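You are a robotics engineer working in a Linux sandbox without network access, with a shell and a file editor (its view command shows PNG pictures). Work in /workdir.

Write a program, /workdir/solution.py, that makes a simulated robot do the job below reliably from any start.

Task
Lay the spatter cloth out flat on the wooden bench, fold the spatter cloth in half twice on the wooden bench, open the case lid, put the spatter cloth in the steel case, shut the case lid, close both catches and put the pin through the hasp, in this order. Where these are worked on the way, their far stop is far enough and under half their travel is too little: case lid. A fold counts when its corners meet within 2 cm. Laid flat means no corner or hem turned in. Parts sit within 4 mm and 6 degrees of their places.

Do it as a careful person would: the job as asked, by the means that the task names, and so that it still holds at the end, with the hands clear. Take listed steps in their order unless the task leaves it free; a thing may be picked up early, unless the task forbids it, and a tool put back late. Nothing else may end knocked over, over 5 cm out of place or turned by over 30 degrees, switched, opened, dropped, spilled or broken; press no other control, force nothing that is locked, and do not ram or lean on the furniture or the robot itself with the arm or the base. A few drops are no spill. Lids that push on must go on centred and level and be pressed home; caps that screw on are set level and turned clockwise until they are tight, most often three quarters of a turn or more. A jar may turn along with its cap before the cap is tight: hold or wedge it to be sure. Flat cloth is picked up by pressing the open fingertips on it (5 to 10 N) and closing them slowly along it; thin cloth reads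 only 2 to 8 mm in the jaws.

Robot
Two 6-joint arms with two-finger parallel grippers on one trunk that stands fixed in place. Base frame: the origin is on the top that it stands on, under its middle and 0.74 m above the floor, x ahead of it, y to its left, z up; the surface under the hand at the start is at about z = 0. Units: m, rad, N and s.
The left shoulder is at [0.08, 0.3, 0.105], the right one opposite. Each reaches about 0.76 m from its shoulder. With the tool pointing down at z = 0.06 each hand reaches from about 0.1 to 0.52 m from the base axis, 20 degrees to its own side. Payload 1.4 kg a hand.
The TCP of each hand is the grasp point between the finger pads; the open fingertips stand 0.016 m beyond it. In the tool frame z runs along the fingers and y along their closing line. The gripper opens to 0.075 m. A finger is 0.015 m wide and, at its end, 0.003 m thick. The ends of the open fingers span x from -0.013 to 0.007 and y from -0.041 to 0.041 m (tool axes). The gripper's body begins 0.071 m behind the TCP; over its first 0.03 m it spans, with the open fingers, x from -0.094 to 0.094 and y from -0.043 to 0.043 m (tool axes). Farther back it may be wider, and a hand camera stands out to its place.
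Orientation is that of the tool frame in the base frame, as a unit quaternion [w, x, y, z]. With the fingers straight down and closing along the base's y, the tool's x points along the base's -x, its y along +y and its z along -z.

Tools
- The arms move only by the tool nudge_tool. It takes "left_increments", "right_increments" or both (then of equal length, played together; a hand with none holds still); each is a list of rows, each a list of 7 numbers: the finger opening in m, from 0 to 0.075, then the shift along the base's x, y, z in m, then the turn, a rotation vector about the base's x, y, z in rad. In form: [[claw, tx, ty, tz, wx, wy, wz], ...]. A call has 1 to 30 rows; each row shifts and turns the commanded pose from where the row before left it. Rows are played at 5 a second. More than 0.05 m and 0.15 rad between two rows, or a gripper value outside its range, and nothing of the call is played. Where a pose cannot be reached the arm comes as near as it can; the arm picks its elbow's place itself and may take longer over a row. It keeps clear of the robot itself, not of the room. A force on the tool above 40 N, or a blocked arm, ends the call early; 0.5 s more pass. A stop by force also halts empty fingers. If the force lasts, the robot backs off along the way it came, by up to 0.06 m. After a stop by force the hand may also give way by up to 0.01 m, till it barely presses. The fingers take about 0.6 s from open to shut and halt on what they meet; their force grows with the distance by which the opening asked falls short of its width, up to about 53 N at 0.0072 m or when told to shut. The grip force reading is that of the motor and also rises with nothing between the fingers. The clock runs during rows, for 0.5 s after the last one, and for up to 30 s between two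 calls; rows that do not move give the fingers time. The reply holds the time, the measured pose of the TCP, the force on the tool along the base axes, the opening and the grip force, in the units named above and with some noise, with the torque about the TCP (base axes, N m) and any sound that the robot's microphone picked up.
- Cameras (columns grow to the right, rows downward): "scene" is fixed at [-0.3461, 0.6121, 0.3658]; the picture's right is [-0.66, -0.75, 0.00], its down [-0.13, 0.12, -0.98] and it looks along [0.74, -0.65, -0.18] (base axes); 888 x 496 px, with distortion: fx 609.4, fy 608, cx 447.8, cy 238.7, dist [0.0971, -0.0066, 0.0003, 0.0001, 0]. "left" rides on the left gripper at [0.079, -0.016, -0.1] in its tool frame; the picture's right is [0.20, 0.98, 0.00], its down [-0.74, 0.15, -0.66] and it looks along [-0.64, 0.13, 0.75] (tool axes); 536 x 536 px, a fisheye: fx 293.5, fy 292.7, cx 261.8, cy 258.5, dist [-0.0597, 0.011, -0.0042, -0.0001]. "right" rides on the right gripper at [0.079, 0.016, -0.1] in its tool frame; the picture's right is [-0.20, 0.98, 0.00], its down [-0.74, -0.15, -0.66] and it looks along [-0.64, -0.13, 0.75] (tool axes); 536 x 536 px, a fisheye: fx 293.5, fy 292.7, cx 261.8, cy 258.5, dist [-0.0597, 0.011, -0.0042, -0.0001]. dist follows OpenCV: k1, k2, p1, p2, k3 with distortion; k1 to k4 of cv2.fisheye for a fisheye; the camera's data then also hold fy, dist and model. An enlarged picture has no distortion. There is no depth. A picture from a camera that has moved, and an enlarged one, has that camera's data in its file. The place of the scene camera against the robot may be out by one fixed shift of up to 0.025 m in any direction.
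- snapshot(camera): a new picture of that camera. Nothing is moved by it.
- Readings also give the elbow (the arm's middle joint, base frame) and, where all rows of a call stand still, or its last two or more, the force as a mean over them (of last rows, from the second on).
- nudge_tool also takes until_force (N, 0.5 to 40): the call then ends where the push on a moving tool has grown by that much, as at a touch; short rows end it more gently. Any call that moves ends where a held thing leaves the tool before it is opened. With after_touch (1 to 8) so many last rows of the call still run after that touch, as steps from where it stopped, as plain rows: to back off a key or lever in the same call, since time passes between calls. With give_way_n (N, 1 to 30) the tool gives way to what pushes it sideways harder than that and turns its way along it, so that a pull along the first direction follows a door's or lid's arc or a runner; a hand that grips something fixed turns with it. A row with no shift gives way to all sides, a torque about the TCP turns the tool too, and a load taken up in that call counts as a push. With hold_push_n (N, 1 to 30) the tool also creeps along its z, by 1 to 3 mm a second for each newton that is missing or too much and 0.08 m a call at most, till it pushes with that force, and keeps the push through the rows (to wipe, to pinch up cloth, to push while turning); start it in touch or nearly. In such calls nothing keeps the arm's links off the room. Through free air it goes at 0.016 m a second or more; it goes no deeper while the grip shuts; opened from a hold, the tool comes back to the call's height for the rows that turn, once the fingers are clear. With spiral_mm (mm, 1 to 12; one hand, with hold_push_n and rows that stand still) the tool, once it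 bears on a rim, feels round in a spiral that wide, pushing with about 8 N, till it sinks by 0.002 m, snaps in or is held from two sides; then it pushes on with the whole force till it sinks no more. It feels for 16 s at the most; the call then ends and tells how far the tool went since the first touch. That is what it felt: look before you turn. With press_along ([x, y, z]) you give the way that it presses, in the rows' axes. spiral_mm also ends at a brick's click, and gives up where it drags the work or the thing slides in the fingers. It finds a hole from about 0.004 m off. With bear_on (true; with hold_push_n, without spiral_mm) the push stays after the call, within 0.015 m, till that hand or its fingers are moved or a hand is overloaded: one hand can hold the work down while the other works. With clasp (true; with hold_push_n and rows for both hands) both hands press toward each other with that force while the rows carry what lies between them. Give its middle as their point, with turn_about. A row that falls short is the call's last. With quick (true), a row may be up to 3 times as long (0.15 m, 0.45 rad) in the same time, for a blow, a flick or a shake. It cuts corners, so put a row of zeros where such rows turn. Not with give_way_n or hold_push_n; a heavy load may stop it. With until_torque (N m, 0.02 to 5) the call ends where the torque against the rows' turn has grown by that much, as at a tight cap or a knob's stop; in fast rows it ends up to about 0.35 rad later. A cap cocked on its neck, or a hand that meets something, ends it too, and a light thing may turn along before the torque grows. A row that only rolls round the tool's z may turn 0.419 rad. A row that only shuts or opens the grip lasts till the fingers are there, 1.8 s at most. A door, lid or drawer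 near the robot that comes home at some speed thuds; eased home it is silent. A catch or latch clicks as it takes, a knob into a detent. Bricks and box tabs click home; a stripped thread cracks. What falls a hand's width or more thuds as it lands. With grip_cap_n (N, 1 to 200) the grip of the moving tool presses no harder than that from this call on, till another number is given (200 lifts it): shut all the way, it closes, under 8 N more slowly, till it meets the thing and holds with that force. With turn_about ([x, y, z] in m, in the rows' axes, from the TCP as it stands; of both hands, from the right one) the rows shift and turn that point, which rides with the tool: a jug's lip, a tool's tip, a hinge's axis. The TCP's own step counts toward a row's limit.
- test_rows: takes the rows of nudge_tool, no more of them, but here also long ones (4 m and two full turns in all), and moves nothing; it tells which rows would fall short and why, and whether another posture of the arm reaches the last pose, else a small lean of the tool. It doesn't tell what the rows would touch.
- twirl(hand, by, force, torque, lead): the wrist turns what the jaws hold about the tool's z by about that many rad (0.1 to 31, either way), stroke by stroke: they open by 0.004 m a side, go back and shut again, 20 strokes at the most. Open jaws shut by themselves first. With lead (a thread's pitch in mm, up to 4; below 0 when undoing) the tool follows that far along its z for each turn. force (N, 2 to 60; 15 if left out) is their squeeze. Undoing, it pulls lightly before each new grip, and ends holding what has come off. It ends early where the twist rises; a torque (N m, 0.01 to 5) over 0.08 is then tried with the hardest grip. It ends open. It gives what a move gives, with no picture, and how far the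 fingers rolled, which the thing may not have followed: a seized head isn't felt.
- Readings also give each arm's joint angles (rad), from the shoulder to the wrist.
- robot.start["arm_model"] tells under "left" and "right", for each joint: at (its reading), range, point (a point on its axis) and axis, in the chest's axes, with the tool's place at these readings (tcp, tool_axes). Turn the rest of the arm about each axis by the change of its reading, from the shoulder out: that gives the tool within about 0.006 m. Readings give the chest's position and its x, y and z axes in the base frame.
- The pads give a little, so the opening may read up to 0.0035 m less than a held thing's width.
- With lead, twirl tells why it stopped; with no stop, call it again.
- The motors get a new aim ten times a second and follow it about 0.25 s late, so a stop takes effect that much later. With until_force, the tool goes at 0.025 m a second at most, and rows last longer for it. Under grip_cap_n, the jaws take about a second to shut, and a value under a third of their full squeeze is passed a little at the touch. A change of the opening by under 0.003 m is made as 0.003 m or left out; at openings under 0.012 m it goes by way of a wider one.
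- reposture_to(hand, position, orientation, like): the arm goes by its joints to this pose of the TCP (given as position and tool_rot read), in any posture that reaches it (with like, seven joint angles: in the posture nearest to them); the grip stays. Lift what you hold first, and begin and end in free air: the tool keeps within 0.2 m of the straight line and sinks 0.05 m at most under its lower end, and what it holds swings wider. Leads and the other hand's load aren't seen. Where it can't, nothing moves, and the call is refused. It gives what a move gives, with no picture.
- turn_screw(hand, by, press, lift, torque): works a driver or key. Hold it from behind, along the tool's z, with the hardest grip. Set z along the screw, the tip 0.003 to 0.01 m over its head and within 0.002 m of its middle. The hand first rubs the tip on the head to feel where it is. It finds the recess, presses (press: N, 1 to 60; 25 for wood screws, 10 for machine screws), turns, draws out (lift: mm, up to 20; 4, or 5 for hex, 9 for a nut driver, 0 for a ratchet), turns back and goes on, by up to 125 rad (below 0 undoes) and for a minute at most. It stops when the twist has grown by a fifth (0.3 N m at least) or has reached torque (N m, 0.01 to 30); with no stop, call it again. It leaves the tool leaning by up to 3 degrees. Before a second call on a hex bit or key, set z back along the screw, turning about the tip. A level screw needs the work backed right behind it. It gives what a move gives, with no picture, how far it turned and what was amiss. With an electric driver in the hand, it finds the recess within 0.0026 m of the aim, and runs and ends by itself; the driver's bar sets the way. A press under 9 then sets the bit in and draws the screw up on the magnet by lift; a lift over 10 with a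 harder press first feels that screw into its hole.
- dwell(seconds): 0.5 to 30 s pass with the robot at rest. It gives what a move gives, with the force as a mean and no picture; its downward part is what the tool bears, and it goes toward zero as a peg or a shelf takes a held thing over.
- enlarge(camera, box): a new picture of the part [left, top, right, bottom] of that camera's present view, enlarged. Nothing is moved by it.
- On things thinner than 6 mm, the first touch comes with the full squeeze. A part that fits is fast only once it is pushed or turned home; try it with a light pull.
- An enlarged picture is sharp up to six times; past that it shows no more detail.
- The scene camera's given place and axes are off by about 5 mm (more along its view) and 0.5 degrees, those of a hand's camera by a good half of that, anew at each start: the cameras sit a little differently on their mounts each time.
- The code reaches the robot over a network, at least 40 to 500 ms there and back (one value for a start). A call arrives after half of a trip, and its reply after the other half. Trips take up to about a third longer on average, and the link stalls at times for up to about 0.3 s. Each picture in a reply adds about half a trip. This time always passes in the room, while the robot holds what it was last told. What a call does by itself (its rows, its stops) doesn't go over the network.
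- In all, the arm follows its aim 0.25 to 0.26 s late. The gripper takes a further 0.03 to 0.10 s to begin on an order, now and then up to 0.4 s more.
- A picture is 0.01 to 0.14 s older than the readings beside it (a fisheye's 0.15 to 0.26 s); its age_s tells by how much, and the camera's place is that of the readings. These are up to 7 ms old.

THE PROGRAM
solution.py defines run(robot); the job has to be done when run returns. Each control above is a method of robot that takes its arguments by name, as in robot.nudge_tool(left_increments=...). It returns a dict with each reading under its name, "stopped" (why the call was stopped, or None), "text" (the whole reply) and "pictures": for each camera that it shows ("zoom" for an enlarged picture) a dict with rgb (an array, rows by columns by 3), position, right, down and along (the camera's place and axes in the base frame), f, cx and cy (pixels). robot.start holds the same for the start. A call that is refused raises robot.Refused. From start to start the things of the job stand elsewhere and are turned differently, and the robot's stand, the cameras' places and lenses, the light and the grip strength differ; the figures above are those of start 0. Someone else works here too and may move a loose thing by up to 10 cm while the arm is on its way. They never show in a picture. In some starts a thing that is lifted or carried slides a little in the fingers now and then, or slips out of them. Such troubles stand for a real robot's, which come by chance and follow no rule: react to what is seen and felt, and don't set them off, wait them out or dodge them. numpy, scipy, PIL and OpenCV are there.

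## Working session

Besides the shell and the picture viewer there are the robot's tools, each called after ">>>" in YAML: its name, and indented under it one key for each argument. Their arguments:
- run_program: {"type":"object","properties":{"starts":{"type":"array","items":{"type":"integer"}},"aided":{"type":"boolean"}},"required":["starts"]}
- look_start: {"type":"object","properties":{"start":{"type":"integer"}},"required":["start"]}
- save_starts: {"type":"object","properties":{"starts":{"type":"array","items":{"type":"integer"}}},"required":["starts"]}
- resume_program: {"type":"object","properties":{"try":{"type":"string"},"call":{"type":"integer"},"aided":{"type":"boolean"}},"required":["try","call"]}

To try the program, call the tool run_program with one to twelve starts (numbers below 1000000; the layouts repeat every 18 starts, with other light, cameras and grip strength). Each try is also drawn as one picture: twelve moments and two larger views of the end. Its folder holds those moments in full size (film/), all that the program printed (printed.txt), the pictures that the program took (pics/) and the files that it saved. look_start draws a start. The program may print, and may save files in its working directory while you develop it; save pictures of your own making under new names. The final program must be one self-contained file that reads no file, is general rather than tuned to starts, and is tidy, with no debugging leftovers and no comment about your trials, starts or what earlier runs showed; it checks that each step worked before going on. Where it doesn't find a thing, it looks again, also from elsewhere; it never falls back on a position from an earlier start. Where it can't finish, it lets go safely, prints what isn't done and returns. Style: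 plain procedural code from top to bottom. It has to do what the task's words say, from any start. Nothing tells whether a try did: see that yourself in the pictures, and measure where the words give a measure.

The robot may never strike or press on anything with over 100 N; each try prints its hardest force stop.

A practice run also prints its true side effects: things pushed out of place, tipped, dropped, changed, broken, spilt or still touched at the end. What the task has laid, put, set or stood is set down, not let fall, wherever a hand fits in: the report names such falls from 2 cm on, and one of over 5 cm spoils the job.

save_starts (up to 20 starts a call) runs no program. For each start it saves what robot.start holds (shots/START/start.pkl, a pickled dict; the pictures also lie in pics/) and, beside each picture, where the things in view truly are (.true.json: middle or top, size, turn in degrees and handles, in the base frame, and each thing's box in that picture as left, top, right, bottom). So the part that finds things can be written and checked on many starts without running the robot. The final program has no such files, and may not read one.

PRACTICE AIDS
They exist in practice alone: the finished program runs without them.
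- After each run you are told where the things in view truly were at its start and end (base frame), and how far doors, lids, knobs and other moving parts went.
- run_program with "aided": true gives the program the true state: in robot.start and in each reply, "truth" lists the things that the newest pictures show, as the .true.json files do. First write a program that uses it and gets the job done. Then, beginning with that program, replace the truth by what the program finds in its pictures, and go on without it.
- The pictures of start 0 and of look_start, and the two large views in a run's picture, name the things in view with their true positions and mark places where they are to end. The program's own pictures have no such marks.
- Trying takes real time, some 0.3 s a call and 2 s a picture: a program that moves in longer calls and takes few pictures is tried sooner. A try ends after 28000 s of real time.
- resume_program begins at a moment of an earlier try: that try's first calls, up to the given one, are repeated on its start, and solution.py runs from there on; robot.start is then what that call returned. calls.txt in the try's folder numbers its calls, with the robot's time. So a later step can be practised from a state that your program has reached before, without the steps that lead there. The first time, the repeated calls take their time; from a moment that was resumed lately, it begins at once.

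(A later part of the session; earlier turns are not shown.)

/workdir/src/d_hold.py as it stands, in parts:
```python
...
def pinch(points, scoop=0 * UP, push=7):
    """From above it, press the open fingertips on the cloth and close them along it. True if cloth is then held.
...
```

View /workdir/dev/a.png

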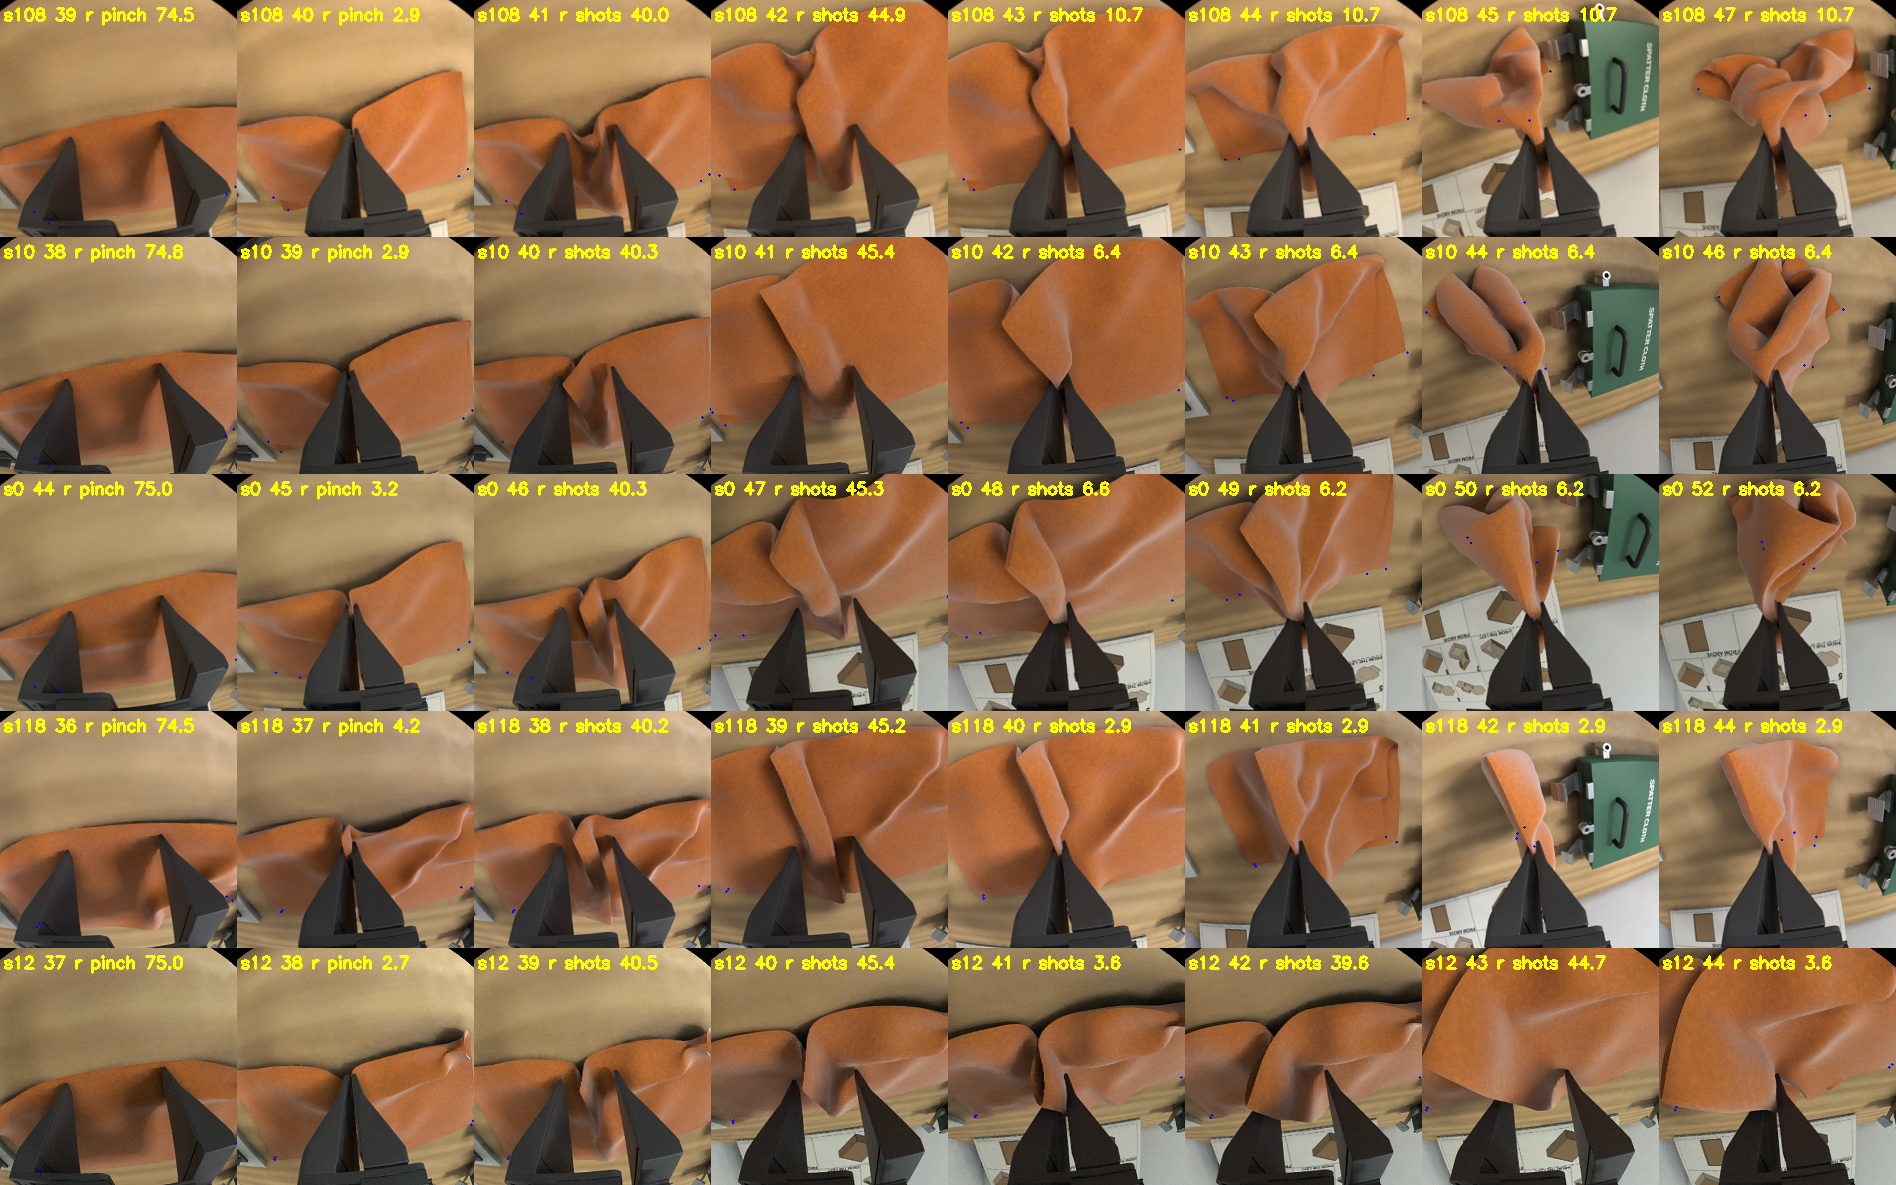

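```bash
cd /workdir && sed -n 1,32p src/x16.py; cat src/d_hold.py
```

```text
LIMIT = 520
_is_flat = is_flat
def is_flat(mask):
    _is_flat(mask); return D.truth['spatter cloth']['lies_open'] >= .955
def shots(hands):
    for h in hands: look(h)
def drape(places, way, L, lean, slope=1.0):
    hands = list(places)
    draw(places, way, [(0, L + .02)], .003, step=.015)
    scene(); shots(hands); note('hang z', true_corners()[:, 2], *(tip_pose(h)[0][2] for h in hands))
    draw(places, way, [(.02, L + .004), (.05, L - .012), (.085, L - .038)], .01, step=.012); shots(hands)
    S.held.update({h: spin(lean * np.cross(UP, way)) @ S.held[h] for h in hands})
    draw(places, way, [(.135, L - .08), (.18, .028)], .003, step=.012); shots(hands)
    note('release', *(tip_pose(h)[1][:, 2] for h in hands))
    fingers(hands, [.012, .03, .05, .06, .06]); shots(hands)
    carry({h: [tip_pose(h)[0] + .015 * way + .03 * UP, tip_pose(h)[0] + .02 * way + .08 * UP] for h in hands}, .015)
def ridge1(opening=.05, inset=.016, lean=.2):
    c = true_box(); ends = {'left': (c[0] + c[3]) / 2, 'right': (c[1] + c[2]) / 2}; way = into_cloth(ends)
    points = {h: e - SIDE[h] * inset * np.cross(UP, way) for h, e in ends.items()}
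    x, y, _ = in_bench(points['right'])
    if x < TRAY_X + .04 and y < TRAY_Y + .02: points['right'] = points['right'] + (TRAY_Y + .02 - y) * np.cross(UP, way)
    axes, cost = stances(points, dict.fromkeys(SIDE, heading(way)), opening, 0)
    note('ridge1', cost, *(x for h in SIDE for x in (in_bench(points[h]), axes[h][:, 2].round(2))))
    for h in ('right', 'left'): hover(h, points[h], axes[h], opening)
    if not pinch(points): let_go(SIDE); return False
    span = size(points['left'] - points['right']) + .003; L = CLOTH / 2 - opening / 2 + .004
    mid = (points['left'] + points['right']) / 2; out = span / 2 * np.cross(UP, way)
    carry({h: [mid + SIDE[h] * out + z * UP for z in (.08, L + .025)] for h in SIDE}, .015)
    turn_held(SIDE, S.bench[2] - heading(way))
    drape(abreast(min(out_from_robot(.42), .09), LANE, 0, span), -away(), L, lean)


# ---------------------------------------------------------------- taking and carrying

HOVER = 0.06
RELEASE = 0.029  # from this height the pinched pleat springs open as it lands


def heading(v):
    return np.arctan2(v[..., 1], v[..., 0])


def level(angle):
    """The level unit vector with this heading."""
    return np.stack([np.cos(angle), np.sin(angle), 0 * angle], -1)


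def wrap(angle, period=2 * np.pi):
    return (angle + period / 2) % period - period / 2


def strain(hand, q, grip, want=0.015, **room):
    """A cost that is nil where the arm has room in its joints and round it, and passes 1 where it has too little."""
    return (np.maximum(0.16 - joint_room(q), 0) / 0.09) ** 4 + (
        np.maximum(want - clearance(hand, q, grip, **room), 0) / (want - 0.004)) ** 4


def stance(hand, point, closing, grip, tilt=0.0, toward=(0, 0, 0), **room):
    """The best tool axes for a pinch at a point along the heading `closing`, and their cost.

    The fingertips are level, or by `tilt` the one ahead is higher. If they can, they point down and so far `toward`."""
    yaw, lean = (a.ravel() for a in np.meshgrid(closing + np.radians(np.arange(0, 360, 5)), np.arange(-0.75, 0.8, 0.05)))
    R = hand_axes(yaw, lean)
    cost = size(R[..., 2] * [1, 1, 0] - toward) ** 2 + 8 * wrap(yaw + np.pi / 2 - closing, np.pi) ** 2
    R, cost = spin(tilt * level(closing - np.pi / 2)) @ R[cost < 2], cost[cost < 2]
    for rise in (0, HOVER):
        q = joints_at(hand, point + rise * UP, R)
        cost = cost + strain(hand, q, grip, **room) + 0.015 * np.nan_to_num((q[:, 4:] ** 2).sum(1))
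    return R[np.argmin(cost)], cost.min()


def stances(points, closings, grip, tilt):
    """The tool axes for hands that pinch at the same time and keep clear of each other, and the greater cost."""
    axes, costs, other = {}, {}, False
    for hand in ("left", "right", "left"):
        across = points[OTHER[hand]] - points[hand]
        toward = unit(across) * max(0, 6 * (0.205 - size(across)))
        axes[hand], costs[hand] = stance(hand, points[hand], closings[hand], grip, tilt, toward, other=other)
        other = joints_at(hand, points[hand] + HOVER / 2 * UP, axes[hand])
    return axes, max(costs.values())


def hover(hand, point, R, opening):
    if not travel(hand, joints_at(hand, point + HOVER * UP, R), grip=opening):
        raise Failed(f"the {hand} arm was kept from its place")


def bear_down(points, push):
    """From above them, set the fingertips on these points and press."""
    follow({hand: line(hand, point + 0.012 * UP) for hand, point in points.items()}, 0.02)
    settle({hand: point + 0.009 * UP for hand, point in points.items()}, 0.002)
    shift(points, -0.012 * UP)
    play({hand: [[S.grip[hand], 0, 0, 0, 0, 0, 0]] * 5 for hand in points}, hold_push_n=push, press_along=[0, 0, -1])


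def pinch(points, scoop=0 * UP, push=7):
    """From above it, press the open fingertips on the cloth and close them along it. True if cloth is then held.

    With `scoop`, the way into the cloth, the finger ahead stays and the other brings it the top layer alone."""
    bear_down(points, push)
    for hand in points: look(hand)  # dev
    for _ in range(3):
        steps = np.arange(0, max(map(width, points)) - 0.003, 0.004)[::-1]
        rows = [[opening, *(0.002 * scoop), 0, 0, 0] for opening in steps] + [[0] * 7]
        if not play(dict.fromkeys(points, rows), hold_push_n=push, press_along=[0, 0, -1]):
            break
    S.held.update({hand: tip_pose(hand)[1] for hand in points})
    ease(points, 0.015)
    for hand in points: look(hand); note("pinched", hand, width(hand))  # dev
    return all(map(holds, points))


def holds(hand):
    return width(hand) > 0.00025


def ease(hands, height=0.012):
    """Take the push off the bench."""
    aims = {hand: tip_pose(hand)[0] * [1, 1, 0] + height * UP for hand in hands}
    shift(hands, (0.012 + height) * UP)
    settle(aims, 0.006)


def plan_carry(hand, route, beside):
    """Joint readings that take the fingertips along a route, the jaws kept square to the cloth as the arm allows."""
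    start, R = tip_pose(hand)
    points = through([start, *route], 6)
    turning = Rotation.from_matrix(S.held[hand] @ R.T).as_rotvec()
    wishes = spin(np.linspace(0, 1, len(points))[:, None] * turning) @ R
    path = [joints(hand)]
    for k, (point, wish) in enumerate(zip(points[1:], wishes[1:]), 1):
        hem, other = np.cross(wish[:, 1], UP), beside is not None and beside[k]
        for spread in (0.4, 0.12, 0.03):
            tries = spin(np.linspace(0, spread, 120)[:, None] * S.random.normal(size=(120, 3))) @ R
            q = joints_at(hand, point, tries)
            cost = 0.6 * angle_between(tries, wish) ** 2 + 2 * size(hem @ (tries - wish)) ** 2 + 0.2 * size(q - path[-1]) ** 2
            best = np.argmin(np.nan_to_num(cost + strain(hand, q, 0, 0.02, other=other), nan=1e9))
            R = tries[best]
        path.append(q[best])


def carry(routes, step=0.02, **options):
    """Take the hands along their routes, turning them to the axes in S.held."""
    paths = {}
    for hand in ("left", "right", "left") if len(routes) > 1 else routes:
        paths[hand] = plan_carry(hand, routes[hand], paths.get(OTHER[hand]))
    for hand, path in paths.items():  # dev
        note("carry", hand, "room", joint_room(path).min(), "clear", clearance(hand, path, 0, other=paths.get(OTHER[hand], False)).min(), "jump", abs(np.diff(path, axis=0)).max(), "z", forward(hand, path[-1])[1][:, 2].round(2), "y", forward(hand, path[-1])[1][:, 1].round(2))  # dev
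    return follow({hand: through(path, 4) for hand, path in paths.items()}, step, **options)


def turn_held(hands, angle):
    S.held.update({hand: turn(2, wrap(angle)) @ S.held[hand] for hand in hands})


def between_hands():
    return tip_pose("right")[0] - tip_pose("left")[0]


def abreast(x, y, z, span):
    """Places for the two hands side by side about a point of the bench's frame."""
    return {hand: at_bench(x, y + SIDE[hand] * span / 2, z) for hand in SIDE}


def stretch(most):
    """Move the hands apart till the cloth between them is taut. Returns how far apart they then are."""
    way = unit(between_hands())
    while size(between_hands()) < most:
        stopped = play({hand: [[0, *(-0.003 * SIDE[hand] * way), 0, 0, 0], [0] * 7, [0] * 7] for hand in SIDE})
        pull = np.subtract(S.reply["left_force"], S.reply["right_force"]) @ way / 2
        note("span", size(between_hands()), "pull", pull)  # dev
        if stopped or pull > 3:
            break
    return size(between_hands())


def let_go(hands, opening=0.06):
    """Open the fingers where they are and lift them clear."""
    fingers(hands, [0.012, opening / 2, opening, opening])
    carry({hand: [tip_pose(hand)[0] + 0.07 * UP] for hand in hands})


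def put_down():
    """Lower what the hands hold till it rests on something, and let go of it."""
    for hand in SIDE:
        if S.grip[hand] == 0 and holds(hand):
            shift([hand], -max(tip_pose(hand)[0][2] - 0.02, 0.001) * UP, 0.02, until_force=8)
    for hand in SIDE:
        fingers([hand], [max(S.grip[hand], 0.04)] * 2, grip_cap_n=200)
        if tip_pose(hand)[0][2] < 0.15:
            shift([hand], 0.07 * UP)
```

```bash
cd /workdir && cat > /tmp/r1.py <<'E'
import sys,re,glob,numpy as np
for run in sys.argv[1:]:
  for d in sorted(glob.glob(f'/workdir/runs/{run}_start*')):
    L=open(d+'/log.txt').read().split('\n'); k=[i for i,l in enumerate(L) if '] ridge1' in l]
    if not k: continue
    print('==',d[-12:],L[k[0]].split('] ')[1]); n=0
    for l in L[k[0]:]:
        if 'STATE fold1' in l:
            c=np.array(eval(re.search(r'(\[\[.*\]\])',l)[1]))*1000; print('   END c1-c0',(c[1]-c[0]).round(),'c2-c3',(c[2]-c[3]).round()); break
        m=re.search(r'view (\d+) (\S+) (\S+) (\[\[.*\]\])',l)
        if m and 'pinch' in m[3] and m[2]=='right':
            c=np.array(eval(m[4]))*1000; print('   corners',c[:,:2].round().astype(int).tolist(),'mid l',((c[0]+c[1])/2)[:2],'mid r',((c[2]+c[3])/2)[:2])
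        m=re.search(r'ridge1/pinch(\S*) (.) (\d+) tip (\S+) F (\S+) w (\S+)',l)
        if m and m[1] in('','/bear_down'): print('   ',m[1][:5],m[2],m[3],(np.array(eval(m[4]))*1000).round(),m[5],m[6])
E
python3 /tmp/r1.py 031 032 | cut -c1-150
```

```text
== 031_start108 ridge1 0.04482 [-0.0776,-0.1895,0.0
    /bear l 3 [ -75. -194.   17.] [0.5,-1.9,0.9] 0.0496
    /bear r 3 [ -78. -458.   10.] [0.1,0.4,0.8] 0.0496
    /bear l 5 [ -78. -190.    2.] [0.1,-1.7,4.9] 0.0496
    /bear r 5 [ -78. -458.    3.] [-0.5,-1.2,8.3] 0.0496
   corners [[-229, -173], [73, -174], [71, -478], [-228, -473]] mid l [ -78.  -173.5] mid r [ -78.5 -475.5]
     l 13 [ -77. -191.    1.] [0.1,-0.6,6.9] 0.0026
     r 13 [ -79. -456.    3.] [-0.5,-1.6,8.0] 0.0026
   corners [[-208, -168], [57, -174], [47, -480], [-210, -471]] mid l [ -75.5 -171. ] mid r [ -81.5 -475.5]
   END c1-c0 [13. -3.  1.] c2-c3 [ 7. -3.  2.]
== 031_start112 ridge1 0.05589 [-0.1282,-0.195,0.0
    /bear l 3 [-128. -199.   19.] [0.7,-0.7,1.1] 0.0495
    /bear r 3 [-124. -463.   14.] [0.7,0.8,1.0] 0.0501
    /bear l 5 [-127. -199.    2.] [0.6,-0.9,8.2] 0.0495
    /bear r 5 [-124. -463.    5.] [0.6,-1.0,7.9] 0.0501
   corners [[-281, -179], [24, -179], [23, -485], [-268, -474]] mid l [-128.5 -179. ] mid r [-122.5 -479.5]
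     l 13 [-128. -201.    2.] [0.2,0.5,8.1] 0.0025
     r 13 [-125. -462.    4.] [-1.3,-0.5,8.9] 0.0026
   corners [[-258, -172], [5, -181], [-2, -487], [-257, -474]] mid l [-126.5 -176.5] mid r [-129.5 -480.5]
   END c1-c0 [ 7. -5.  1.] c2-c3 [ 2. -8.  3.]
== 031_start115 ridge1 1.084 [-0.1271,-0.1935,0.0
    /bear l 3 [-127. -191.    4.] [-0.1,-0.2,0.2] 0.06
    /bear r 3 [-129. -462.   13.] [0.7,0.7,0.9] 0.06
    /bear l 5 [-127. -195.   -0.] [1.4,-1.6,6.0] 0.06
    /bear r 5 [-130. -461.   -1.] [0.6,-0.7,6.8] 0.06
   corners [[-275, -177], [21, -178], [21, -481], [-279, -475]] mid l [-127.  -177.5] mid r [-129. -478.]
     l 16 [-127. -204.   -0.] [0.2,0.0,6.9] 0.0028
     r 16 [-132. -460.   -1.] [-0.4,-1.0,7.0] 0.0023
   corners [[-248, -168], [2, -180], [0, -485], [-261, -475]] mid l [-123. -174.] mid r [-130.5 -480. ]
   END c1-c0 [ 1. -2.  2.] c2-c3 [6. 2. 1.]
== 031_start116 ridge1 0.08178 [-0.0492,-0.181,0.0
    /bear l 3 [ -48. -184.   17.] [0.2,-0.5,0.2] 0.05
    /bear r 3 [ -54. -446.   13.] [0.2,0.4,0.3] 0.05
    /bear l 5 [ -48. -183.    0.] [0.2,-2.1,9.2] 0.05
    /bear r 5 [ -52. -447.    2.] [-0.1,1.3,7.8] 0.05
   corners [[-199, -166], [101, -164], [97, -468], [-204, -457]] mid l [ -49. -165.] mid r [ -53.5 -462.5]
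     l 13 [ -48. -181.    1.] [-1.7,-0.1,8.4] 0.0021
     r 13 [ -50. -449.    2.] [-1.3,1.2,8.6] 0.0023
   corners [[-172, -162], [85, -165], [77, -471], [-175, -463]] mid l [ -43.5 -163.5] mid r [ -49. -467.]
   END c1-c0 [6. 2. 2.] c2-c3 [ 9. -4.  1.]
== 031_start118 ridge1 0.06889 [-0.1304,-0.1935,0.0
    /bear l 3 [-131. -195.   17.] [0.3,-1.0,1.3] 0.0501
    /bear r 3 [-128. -465.    9.] [0.1,0.1,0.9] 0.0501
    /bear l 5 [-130. -194.    1.] [-0.5,-1.3,6.9] 0.0501
    /bear r 5 [-128. -465.    3.] [-0.9,-0.6,8.8] 0.0501
   corners [[-283, -177], [22, -178], [21, -484], [-278, -478]] mid l [-130.5 -177.5] mid r [-128.5 -481. ]
     l 13 [-129. -199.    2.] [-0.2,-0.4,8.0] 0.0025
     r 13 [-126. -464.    3.] [-0.1,-0.4,8.3] 0.0023
   corners [[-260, -172], [2, -188], [-24, -494], [-267, -477]] mid l [-129. -180.] mid r [-145.5 -485.5]
   END c1-c0 [ 12. -15.   2.] c2-c3 [ -6. -14.   0.]
== s/032_start0 ridge1 0.06 0.35 0.022 0.05366
    /bear l 3 [ -76. -197.    3.] [1.3,-3.6,1.5] 0.0595
    /bear r 3 [ -59. -465.   12.] [0.3,-0.7,0.2] 0.06
    /bear l 5 [ -75. -198.    0.] [0.9,-2.2,5.2] 0.0594
    /bear r 5 [ -59. -465.    2.] [0.4,-0.5,8.0] 0.06
   corners [[-233, -192], [72, -172], [91, -476], [-210, -488]] mid l [ -80.5 -182. ] mid r [ -59.5 -482. ]
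     l 16 [ -75. -199.    1.] [0.2,-0.9,0.3] 0.0114
     r 16 [ -59. -464.    3.] [-0.4,0.1,0.2] 0.0114
     l 4 [ -74. -201.   -1.] [-0.6,-1.0,7.9] 0.0026
     r 4 [ -58. -464.    2.] [-0.2,0.4,8.2] 0.0024
   corners [[-199, -177], [61, -181], [56, -488], [-199, -479]] mid l [ -69. -179.] mid r [ -71.5 -483.5]
   END c1-c0 [  8. -19.   3.] c2-c3 [-14. -39.   0.]
== /032_start10 ridge1 0.06 0.35 0.022 0.06862
    /bear l 3 [-126. -197.   11.] [-1.6,1.3,0.4] 0.0601
    /bear r 3 [-120. -464.   11.] [0.1,0.9,0.3] 0.0601
    /bear l 5 [-126. -196.    2.] [1.3,-2.6,7.1] 0.0601
    /bear r 5 [-120. -464.    1.] [-0.5,-0.6,6.6] 0.0599
   corners [[-279, -181], [20, -178], [24, -484], [-270, -477]] mid l [-129.5 -179.5] mid r [-123.  -480.5]
     l 16 [-128. -201.    3.] [0.8,-0.6,0.3] 0.0064
     r 16 [-116. -463.    1.] [-0.7,-0.3,0.6] 0.0074
     l 3 [-128. -202.    2.] [0.3,-0.5,5.7] 0.0022
     r 3 [-115. -464.    1.] [-0.7,1.0,7.0] 0.0024
   corners [[-259, -182], [5, -188], [-8, -494], [-232, -483]] mid l [-127. -185.] mid r [-120.  -488.5]
   END c1-c0 [  9. -15.   2.] c2-c3 [ -9. -23. -10.]
== 032_start108 ridge1 0.06 0.6 0.016 0.05377
    /bear l 3 [ -79. -197.    4.] [1.8,-2.7,1.4] 0.0597
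    /bear r 3 [ -81. -467.   13.] [-0.1,-0.7,0.2] 0.0594
    /bear l 5 [ -79. -201.    2.] [0.8,-3.2,5.3] 0.0597
    /bear r 5 [ -82. -465.    3.] [0.3,-0.7,8.2] 0.0597
   corners [[-234, -177], [71, -188], [57, -492], [-228, -470]] mid l [ -81.5 -182.5] mid r [ -85.5 -481. ]
     l 16 [ -80. -202.    1.] [-0.1,-0.2,7.8] 0.0026
     r 16 [ -82. -463.    3.] [-1.5,-0.8,8.7] 0.0026
   corners [[-202, -170], [55, -197], [21, -503], [-203, -473]] mid l [ -73.5 -183.5] mid r [ -91. -488.]
   END c1-c0 [  9. -16.   2.] c2-c3 [-13. -25. -12.]
== 032_start112 ridge1 0.05 0.6 0.016 0.06998
    /bear l 3 [-120. -198.   16.] [0.4,0.1,0.7] 0.0501
    /bear r 3 [-126. -464.   11.] [0.0,0.7,0.5] 0.0501
    /bear l 5 [-124. -198.    3.] [1.5,-1.4,6.8] 0.0501
    /bear r 5 [-125. -464.    6.] [1.3,0.3,9.2] 0.0501
   corners [[-274, -183], [23, -178], [22, -485], [-280, -475]] mid l [-125.5 -180.5] mid r [-129. -480.]
     l 13 [-124. -201.    2.] [0.5,-0.4,8.3] 0.002
     r 13 [-126. -462.    5.] [-0.6,1.0,8.1] 0.0025
   corners [[-253, -179], [9, -182], [-4, -489], [-235, -481]] mid l [-122.  -180.5] mid r [-119.5 -485. ]
   END c1-c0 [ 9. 11.  1.] c2-c3 [ 54. -24. -11.]
== 032_start118 ridge1 0.05 0.6 0.016 0.052
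    /bear l 3 [-127. -190.   11.] [1.6,-3.7,1.5] 0.0501
    /bear r 3 [-122. -459.   13.] [0.1,-0.2,1.2] 0.0504
    /bear l 5 [-129. -189.    2.] [0.0,-0.3,5.6] 0.0501
    /bear r 5 [-124. -459.    3.] [-0.4,-0.6,8.9] 0.0495
   corners [[-281, -176], [18, -171], [21, -477], [-277, -475]] mid l [-131.5 -173.5] mid r [-128. -476.]
     l 13 [-129. -191.    1.] [-0.2,-0.9,8.5] 0.0022
     r 13 [-126. -457.    2.] [-1.3,0.2,8.1] 0.0018
   corners [[-252, -164], [-1, -168], [2, -475], [-271, -464]] mid l [-126.5 -166. ] mid r [-134.5 -469.5]
   END c1-c0 [-20. -22.   2.] c2-c3 [ 11. -10.   0.]
== /032_start12 ridge1 0.05 0.6 0.016 0.1057
    /bear l 3 [-126. -193.    4.] [2.0,-4.4,0.1] 0.05
    /bear r 3 [-118. -457.   10.] [0.8,0.0,0.4] 0.05
    /bear l 5 [-125. -197.    2.] [1.9,-3.2,5.5] 0.05
    /bear r 5 [-116. -459.   -0.] [-0.9,0.6,6.9] 0.05
   corners [[-274, -183], [16, -173], [27, -478], [-269, -472]] mid l [-129. -178.] mid r [-121. -475.]
     l 13 [-121. -202.    1.] [0.1,0.0,7.7] 0.0022
     r 13 [-116. -458.   -0.] [-2.2,0.3,7.7] 0.0018
   corners [[-263, -178], [-8, -171], [13, -476], [-255, -476]] mid l [-135.5 -174.5] mid r [-121. -476.]
   END c1-c0 [-7.  0.  2.] c2-c3 [ 9. -1.  5.]
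== /032_start17 ridge1 0.06 0.35 0.022 0.07668
    /bear l 3 [ -44. -197.   16.] [0.5,-0.8,1.3] 0.06
    /bear r 3 [ -49. -466.   13.] [0.3,0.1,0.1] 0.06
    /bear l 5 [ -44. -195.    3.] [1.6,-2.0,7.6] 0.06
    /bear r 5 [ -49. -465.    2.] [-0.4,0.6,8.2] 0.06
   corners [[-194, -178], [100, -180], [98, -485], [-203, -476]] mid l [ -47. -179.] mid r [ -52.5 -480.5]
     l 16 [ -46. -195.    2.] [0.3,-1.5,7.2] 0.0026
     r 16 [ -51. -466.    2.] [-0.7,-0.2,7.2] 0.0026
   corners [[-177, -173], [84, -180], [78, -486], [-182, -479]] mid l [ -46.5 -176.5] mid r [ -52.  -482.5]
   END c1-c0 [6. 0. 2.] c2-c3 [ 7. -2.  1.]
== s/032_start4 ridge1 0.06 0.6 0.016 0.07051
    /bear l 3 [-123. -198.   19.] [-0.1,0.3,0.8] 0.0596
    /bear r 3 [-125. -462.   12.] [-0.2,0.3,0.7] 0.0596
    /bear l 5 [-124. -195.    1.] [0.8,-0.5,6.5] 0.0596
    /bear r 5 [-124. -463.   -0.] [0.2,0.3,6.6] 0.0596
   corners [[-279, -179], [23, -176], [23, -481], [-276, -476]] mid l [-128.  -177.5] mid r [-126.5 -478.5]
     l 16 [-122. -198.    2.] [0.1,-0.2,0.0] 0.0145
     r 16 [-126. -460.    0.] [-0.9,0.0,-0.1] 0.0107
     l 4 [-121. -199.    1.] [1.7,-1.4,6.4] 0.0126
     r 4 [-122. -461.   -1.] [-0.5,0.4,8.1] 0.0023
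   corners [[-253, -169], [-2, -180], [-12, -487], [-263, -474]] mid l [-127.5 -174.5] mid r [-137.5 -480.5]
   END c1-c0 [-17. -12.   2.] c2-c3 [-34. -15.  -8.]
== s/032_start7 ridge1 0.05 0.6 0.016 1.258
    /bear l 3 [-122. -198.   12.] [0.5,0.1,1.3] 0.0499
    /bear r 3 [-128. -466.   14.] [0.9,0.0,0.3] 0.0499
    /bear l 5 [-123. -198.    1.] [1.2,-1.5,5.3] 0.0499
    /bear r 5 [-126. -466.    2.] [0.0,-0.1,7.0] 0.0499
   corners [[-278, -178], [24, -182], [20, -484], [-278, -480]] mid l [-127. -180.] mid r [-129. -482.]
     l 13 [-117. -208.    1.] [0.7,-2.2,2.4] 0.0082
     r 13 [-129. -464.    2.] [0.2,0.7,0.7] 0.007
     l 3 [-114. -212.    4.] [1.4,-0.7,5.3] 0.002
     r 3 [-128. -465.    1.] [-1.6,-1.2,8.0] 0
   corners [[-258, -170], [-8, -177], [30, -477], [-269, -479]] mid l [-133.  -173.5] mid r [-119.5 -478. ]
```

```bash
cd /workdir && cat src/f_flat.py
```

```text
# ---------------------------------------------------------------- sliding the cloth on the bench

LANE = -0.33  # the middle line of the free bench, in the bench's frame


def out_from_robot(x):
    """The case frame's x for a place so far ahead of the robot."""
    return x - S.bench[0]


def away():
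    return level(S.bench[2])


def plan_stroke(hand, start, end, shun=(0, 0, 0), other=False):
    """How the shut fingertips best slide from start to end, the hand leaning away from the direction `shun`.

    Returns the cost, the joint readings above the start, and those along the way."""
    share = np.array([0, 0, 0.33, 0.67, 1, 1])
    points = start + share[:, None] * (end - start) + np.array([HOVER, 0, 0, 0, 0, HOVER])[:, None] * UP
    best = np.zeros(5)
    for spread in (1, 0.4, 0.15):
        tries = best + np.linspace(0, spread, 150)[:, None] ** 0.5 * S.random.normal(size=(150, 5)) * [0.5, 0.3, 0.35, 0.2, 1.2]
        lean, swing = (tries[:, [k]] + tries[:, [k + 1]] * (share - 0.5) for k in (0, 2))
        R = hand_axes(heading(points - arm_base(hand)), lean) @ turn(0, swing) @ turn(2, tries[:, 4:])
        q = joints_at(hand, points, R)
        cost = 2 + 2 * R[..., 2, 2] - 0.7 * R[..., 2] @ shun + 0.25 * (R[..., 0] @ unit(end - start)) ** 2
        cost = cost.mean(1) + strain(hand, q, 0, other=other).max(1) + 0.01 * tries[:, 4] ** 2
        best, path = tries[np.argmin(cost)], q[np.argmin(cost)]
    return SimpleNamespace(hand=hand, cost=cost.min(), above=path[0], whole=path, path=path[1:-1], start=start, end=end)


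def set_on(stroke, push, from_outside=0.0):
    """Press the shut fingertips on the start of a stroke, coming in low from `from_outside` ahead of it."""
    hand, ahead = stroke.hand, from_outside * unit(stroke.end - stroke.start)
    R = true_tool(hand, stroke.above, S.errors[hand])[1]
    hover(hand, stroke.start + ahead, R, 0)
    if from_outside:
        go(hand, stroke.start + ahead + 0.014 * UP)
        settle({hand: stroke.start + ahead + 0.012 * UP}, 0.003)
    bear_down({hand: stroke.start}, push)


def slide(strokes, push):
    return follow({s.hand: through(s.path, 6) for s in strokes}, 0.012, hold_push_n=push, press_along=[0, 0, -1])


def lift_off(hands):
    ease(hands, 0.03)
    shift(hands, 0.04 * UP)


def drag(moves, from_outside=0.0):
    """Press the cloth and slide it, with both hands at once if they can. moves: for each hand, start and end."""
    strokes, other = {}, False
    for hand in ("left", "right", "left") if len(moves) > 1 else moves:
        strokes[hand] = plan_stroke(hand, *moves[hand], other=other)
        other = strokes[hand].whole
    turns = [list(strokes.values())]
    if max(stroke.cost for stroke in turns[0]) > 3:
        turns = [[min((plan_stroke(hand, *move) for hand in SIDE), key=lambda stroke: stroke.cost)] for move in moves.values()]
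    for strokes in turns:
        note("drag", *(x for s in strokes for x in (s.hand, s.cost, in_bench(s.start), in_bench(s.end))))  # dev
        if max(stroke.cost for stroke in strokes) <= 3:
            if len(strokes) == 1:
                park(OTHER[strokes[0].hand])
            for stroke in strokes[::-1]:
                set_on(stroke, 6, from_outside)
            slide(strokes, 6)
            lift_off([stroke.hand for stroke in strokes])


def turn_cloth(middle, to, angle, push=5):
    """Press the open fingertips on the middle of the cloth, and turn it as they slide it to another place."""
    share = np.linspace(0, 1, 25)
    points = middle + share[:, None] * (to - middle)
    R = hand_axes(heading(middle - arm_base("right")) + np.linspace(-0.8, 0.8, 9)[:, None] + (share - 0.5) * angle)
    paths = joints_at("right", points, R)
    costs = strain("right", paths, OPEN).max(1) + 0.01 * abs(paths[..., 5]).max(1)
    note("turn", angle, costs.min())  # dev
    if not costs.min() < 3:
        return drag({"right": (middle, to)})
    hover("right", middle + 0.02 * UP, R[np.argmin(costs), 0], OPEN)
    bear_down({"right": middle + 0.003 * UP}, push)
    follow({"right": paths[np.argmin(costs)]}, 0.012, hold_push_n=push, press_along=[0, 0, -1])
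    lift_off(["right"])


def near_edge(hand):
    """The bench frame's x from which on a hand can pinch a corner at its side of the lane."""
    for x in out_from_robot(np.arange(0.15, 0.26, 0.01)):
        point = grip_place(hand, at_bench(x, LANE + SIDE[hand] * CLOTH / 2), S.bench[2])
        if stance(hand, point, S.bench[2], BITE + GAP, other=False)[1] < 0.15:
            break
    return x


def push_back(corners):
    """Slide corners that lie too near the robot away from it. True if there were any."""
    short = {hand: S.near[hand] - in_bench(corner)[0] for hand, corner in corners.items()}
    if max(short.values()) < 0.01:
        return False
    starts = {hand: corner * [1, 1, 0] + 0.062 * away() + 0.03 * SIDE[hand] * np.cross(away(), UP)
              for hand, corner in corners.items() if short[hand] > -0.01}
    drag({hand: (start, start + (max(short.values()) + 0.012) * away()) for hand, start in starts.items()})
    return True


# ---------------------------------------------------------------- taking a hem and laying it down

INSET = 0.018  # from a corner to the grip, along the hem
BITE, GAP = 0.038, 0.012  # from the hem to the finger on the cloth, and to the finger on the bench
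TUCK = 0.031  # how far the hem springs out from the fingertips when they open
HANG = 0.273  # how far the cloth hangs below them


def grip_place(hand, corner, way):
    """Where a hand pinches a corner, closing along the heading `way` into the cloth."""
    return corner * [1, 1, 0] + (BITE - GAP) / 2 * level(way) + INSET * level(way - SIDE[hand] * np.pi / 2)


def is_bare(view, point):
    spots = square(point, 0.01)[None]
    return sample(view, wooden(view) * unhidden(view), spots).mean() > 0.7


def take_corners(ends, tilt=0.0, scoop=False):
    """Pinch two corners, each across its own hem as far as the arms allow. True if both are held."""
    square_on = heading(into_cloth({hand: end["point"] for hand, end in ends.items()}))
    for share in (1, 0.6, 0.3, 0):
        ways = {hand: square_on + share * wrap(heading(end["inward"]) + SIDE[hand] * np.pi / 4 - square_on)
                for hand, end in ends.items()}
        points = {hand: grip_place(hand, end["point"], ways[hand]) for hand, end in ends.items()}
        axes, cost = stances(points, ways, BITE + GAP, tilt)
        if cost < 2:
            break
    note("take", cost, share, wrap(ways["left"] - square_on), wrap(ways["right"] - square_on))  # dev
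    if cost > 4:
        return False
    for hand in ("right", "left"):
        hover(hand, points[hand], axes[hand], BITE + GAP)
    for hand, end in ends.items():
        view = look(hand)
        seen = corner_near(view, end["point"], end["inward"])
        if seen is not None:
            points[hand] = grip_place(hand, seen[0], ways[hand])
        elif is_bare(view, end["point"] + 0.03 * end["inward"]):
            return False
    if not pinch(points, scoop * level(square_on)):
        let_go(SIDE)
        return False
    for hand in SIDE:
        turn_held([hand], S.bench[2] - ways[hand])
    return True


def hang(x):
    """Lift the held hem over the lane and draw it taut. Returns the places at x on the bench for the hands."""
    span = min(size(between_hands()), 0.26) - 0.01
    places = abreast(max(x, out_from_robot(0.31)), LANE, HANG + 0.03, span)
    carry({hand: [(tip_pose(hand)[0] + place) / 2 + 0.04 * UP, place] for hand, place in places.items()}, step=0.025)
    if all(map(holds, SIDE)):
        span = stretch(0.266) - 0.004
    scene()  # dev
    return abreast(x, LANE, 0, span)


def draw(places, way, path, within=0.002, **options):
    """Take the hands through steps (ahead, height) from their places on the bench, and settle them at the last."""
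    routes = {hand: [place + ahead * way + z * UP for ahead, z in path] for hand, place in places.items()}
    carry(routes, **options)
    settle({hand: route[-1] for hand, route in routes.items()}, within)


def lay_sheet():
    """Hang the cloth by its held hem and lay it down toward the robot."""
    reach = out_from_robot(0.45 + 0.2 * max(S.bench[1] - 0.095, 0))
    places = hang(min(LEAFLET_X - 0.015, S.near["right"] + CLOTH, reach))
    draw(places, -away(), [(-0.02, HANG + 0.01)], 0.006)
    draw(places, -away(), [(-0.01, HANG - 0.016), (0.03, HANG - 0.04), (0.13, HANG - 0.11), (0.21, 0.072), (HANG, RELEASE)])
    let_go(SIDE)


def lay_lower_half():
    """Hang the cloth by its held hem and lay its lower half down away from the robot. Returns the start's places."""
    places = hang(min(out_from_robot(0.27), LEAFLET_X - 0.19))
    draw(places, away(), [(-0.018, HANG + 0.014)], 0.004, step=0.012)
    path = [(0.016, HANG - 0.014), (0.055, 0.235), (0.125, 0.18), (0.2, 0.1), (0.145, 0.092)]
    draw(places, away(), path, 0.006)
    return places


def swap_hems():
    """Lay the held cloth down so that its other hem lies nearest."""
    draw(lay_lower_half(), away(), [(0.1, 0.065), (0.085, RELEASE)], 0.006)
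    let_go(SIDE)


# ---------------------------------------------------------------- laying the cloth flat

def near_ends(corners, mask):
    """The cloth's near left and near right corner; where none is seen, the rim's outermost point there."""
    rim, options = rim_of(mask), {}
    for hand, side in SIDE.items():
        inward = level(S.bench[2] - side * np.pi / 4)
        outermost = dict(point=rim[np.argmin(rim @ inward)], inward=inward, doubt=4.5, rough=1, seen=False)
        options[hand] = [dict(end, cost=end["doubt"] + (end["point"] - outermost["point"]) @ inward / 0.03 - 2 * end["inward"] @ inward)
                         for end in [outermost] + [dict(corner, seen=True) for corner in corners] if end["inward"] @ inward > 0.35]
    pairs = [(left, right) for left in options["left"] for right in options["right"]]
    return dict(zip(SIDE, min(pairs, key=lambda pair: pair[0]["cost"] + pair[1]["cost"] + 9 * (
        pair[0]["inward"] @ pair[1]["inward"] < -0.7) + 20 * (size(pair[0]["point"] - pair[1]["point"]) < 0.09))))


def hems_between(corners, mask):
    """How doubtful it is that a whole hem lies straight between two corners, and these; the surest first."""
    hems, rim = [], rim_of(mask)
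    for pair in itertools.permutations(corners, 2):
        ends = {hand: corner["point"] for hand, corner in zip(SIDE, pair)}
        way = into_cloth(ends)
        askew = [wrap(heading(corner["inward"]) - heading(way) + side * np.pi / 4) for corner, side in zip(pair, (1, -1))]
        short, bulge = CLOTH - size(ends["right"] - ends["left"]), -((rim - ends["left"]) @ way).min()
        hems.append((pair[0]["doubt"] + pair[1]["doubt"] + abs(np.array(askew)).sum() / 0.3 + max(short / 0.03, -short / 0.008)
                     + bulge / 0.015, ends))
    return sorted(hems, key=lambda hem: hem[0])


def best_hem(corners, mask, just_laid):
    """By how much the cloth must turn for the hem that is best to take to face the robot; None if none is seen."""
    options = []
    for doubt, ends in hems_between(corners, mask):
        angle = wrap(S.bench[2] - heading(into_cloth(ends)))
        note("hem", doubt, angle, *map(truth_of, ends.values())) if doubt < 18 else 0  # dev
        if doubt < 14:
            options.append((doubt + 2.5 * abs(np.sin(angle)) + (0.5 if just_laid else -1.5) * np.cos(angle), angle))
    return min(options)[1] if options else None


def pull_out(ends):
    """Draw the two near corners toward the robot and apart."""
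    moves = {}
    for hand, end in ends.items():
        start = end["point"] * [1, 1, 0] + (0.014 if end["seen"] and end["rough"] > 0.05 else 0.021) * end["inward"]
        x = in_bench(start)[0]
        x = min(x, np.clip(x - 0.035, S.near[hand] + 0.015, S.near["right"] + 0.035))
        moves[hand] = start, at_bench(x, LANE + SIDE[hand] * 0.131), end["inward"]
    drag(moves, 0.03)


def is_flat(mask):
    """True if an outline is that of the whole cloth, out to each corner."""
    rim, (box, _) = rim_of(mask), bundle(mask)
    corners = rim[np.argmax(rim @ (box - box.mean(0)).T, 0)]
    sides, diagonals = size(corners - np.roll(corners, 1, 0)), size(corners[:2] - corners[2:])
    note("flat?", spread_of(mask), sides, diagonals)  # dev
    return spread_of(mask) > 0.965 and sides.min() > 0.93 * CLOTH and diagonals.min() > 0.95 * np.sqrt(2) * CLOTH


def lane_middle():
    return at_bench(out_from_robot(0.315), LANE)


def turn_heap(views, mask):
    """Turn the heap so that a corner of it points to the near left or the near right. Returns a new survey."""
    corners = sure_corners(views)
    aim = S.bench[2] + np.pi / 4 - (heading(corners[0]["inward"]) if corners else 0)
    to_turn = 1.7 + wrap(aim - 1.7, np.pi / 2)
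    for _ in range(3):
        if to_turn < 0.55:
            break
        turn_cloth(middle_of(mask), lane_middle(), min(1.15 * to_turn, 2.3))
        before, (views, mask) = mask, survey(lane_middle())
        to_turn -= turn_between(before, mask)
        state("turned"); note("to_turn", to_turn)  # dev
    return views, mask


def take_near_corners(views, mask):
    """Draw out the two corners that lie nearest and pinch them. True if both are held."""
    pulls, tilts = 0, [0, 0, 0.05, -0.03, 0.05]
    while tilts:
        ends = near_ends(sure_corners(views), mask)
        span = size(ends["left"]["point"] - ends["right"]["point"])
        note("ends", span, *(x for e in ends.values() for x in (truth_of(e["point"]), e["doubt"], e["rough"])))  # dev
        if pulls < 2 and (span < 0.27 or max(end["rough"] for end in ends.values()) > 0.07):
            pull_out(ends)
            pulls += 1
        else:
            tilt = tilts.pop(0)
            if (len(tilts) < 2 or not push_back({hand: end["point"] for hand, end in ends.items()})) and take_corners(ends, tilt):
                return True
            pulls -= len(tilts) == 2
        views, mask = survey(middle_of(mask))
        state("near")  # dev
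    return False


def lay_flat():
    """Hang the cloth by two corners and lay it down, till it lies flat. Returns a survey of it."""
    just_laid, turns = False, 0
    for attempt in range(14):
        views, mask = survey(lane_middle())
        state("flat")  # dev
        if is_flat(mask):
            return views, mask
        angle = best_hem(sure_corners(views), mask, just_laid) if attempt else None
        if angle is None and spread_of(mask) < 0.42 and not attempt % 4:
            views, mask = turn_heap(views, mask)
        elif angle is not None and 0.55 < abs(angle) < 2.5 and turns < 3:
            turn_cloth(middle_of(mask), lane_middle(), np.clip(2 * angle, -2.3, 2.3))
            just_laid, turns = False, turns + 1
            continue
        swap = just_laid if angle is None else abs(angle) >= 2.5
        just_laid, turns = False, 0
        try:
            if take_near_corners(views, mask):
                note("SWAP" if swap else "LAY")  # dev
                swap_hems() if swap else lay_sheet()
                just_laid = not swap
        except Failed:
            note("FAILED", traceback.format_exc()[-300:])  # dev
            put_down()
    raise Failed("the cloth does not lie flat")
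```

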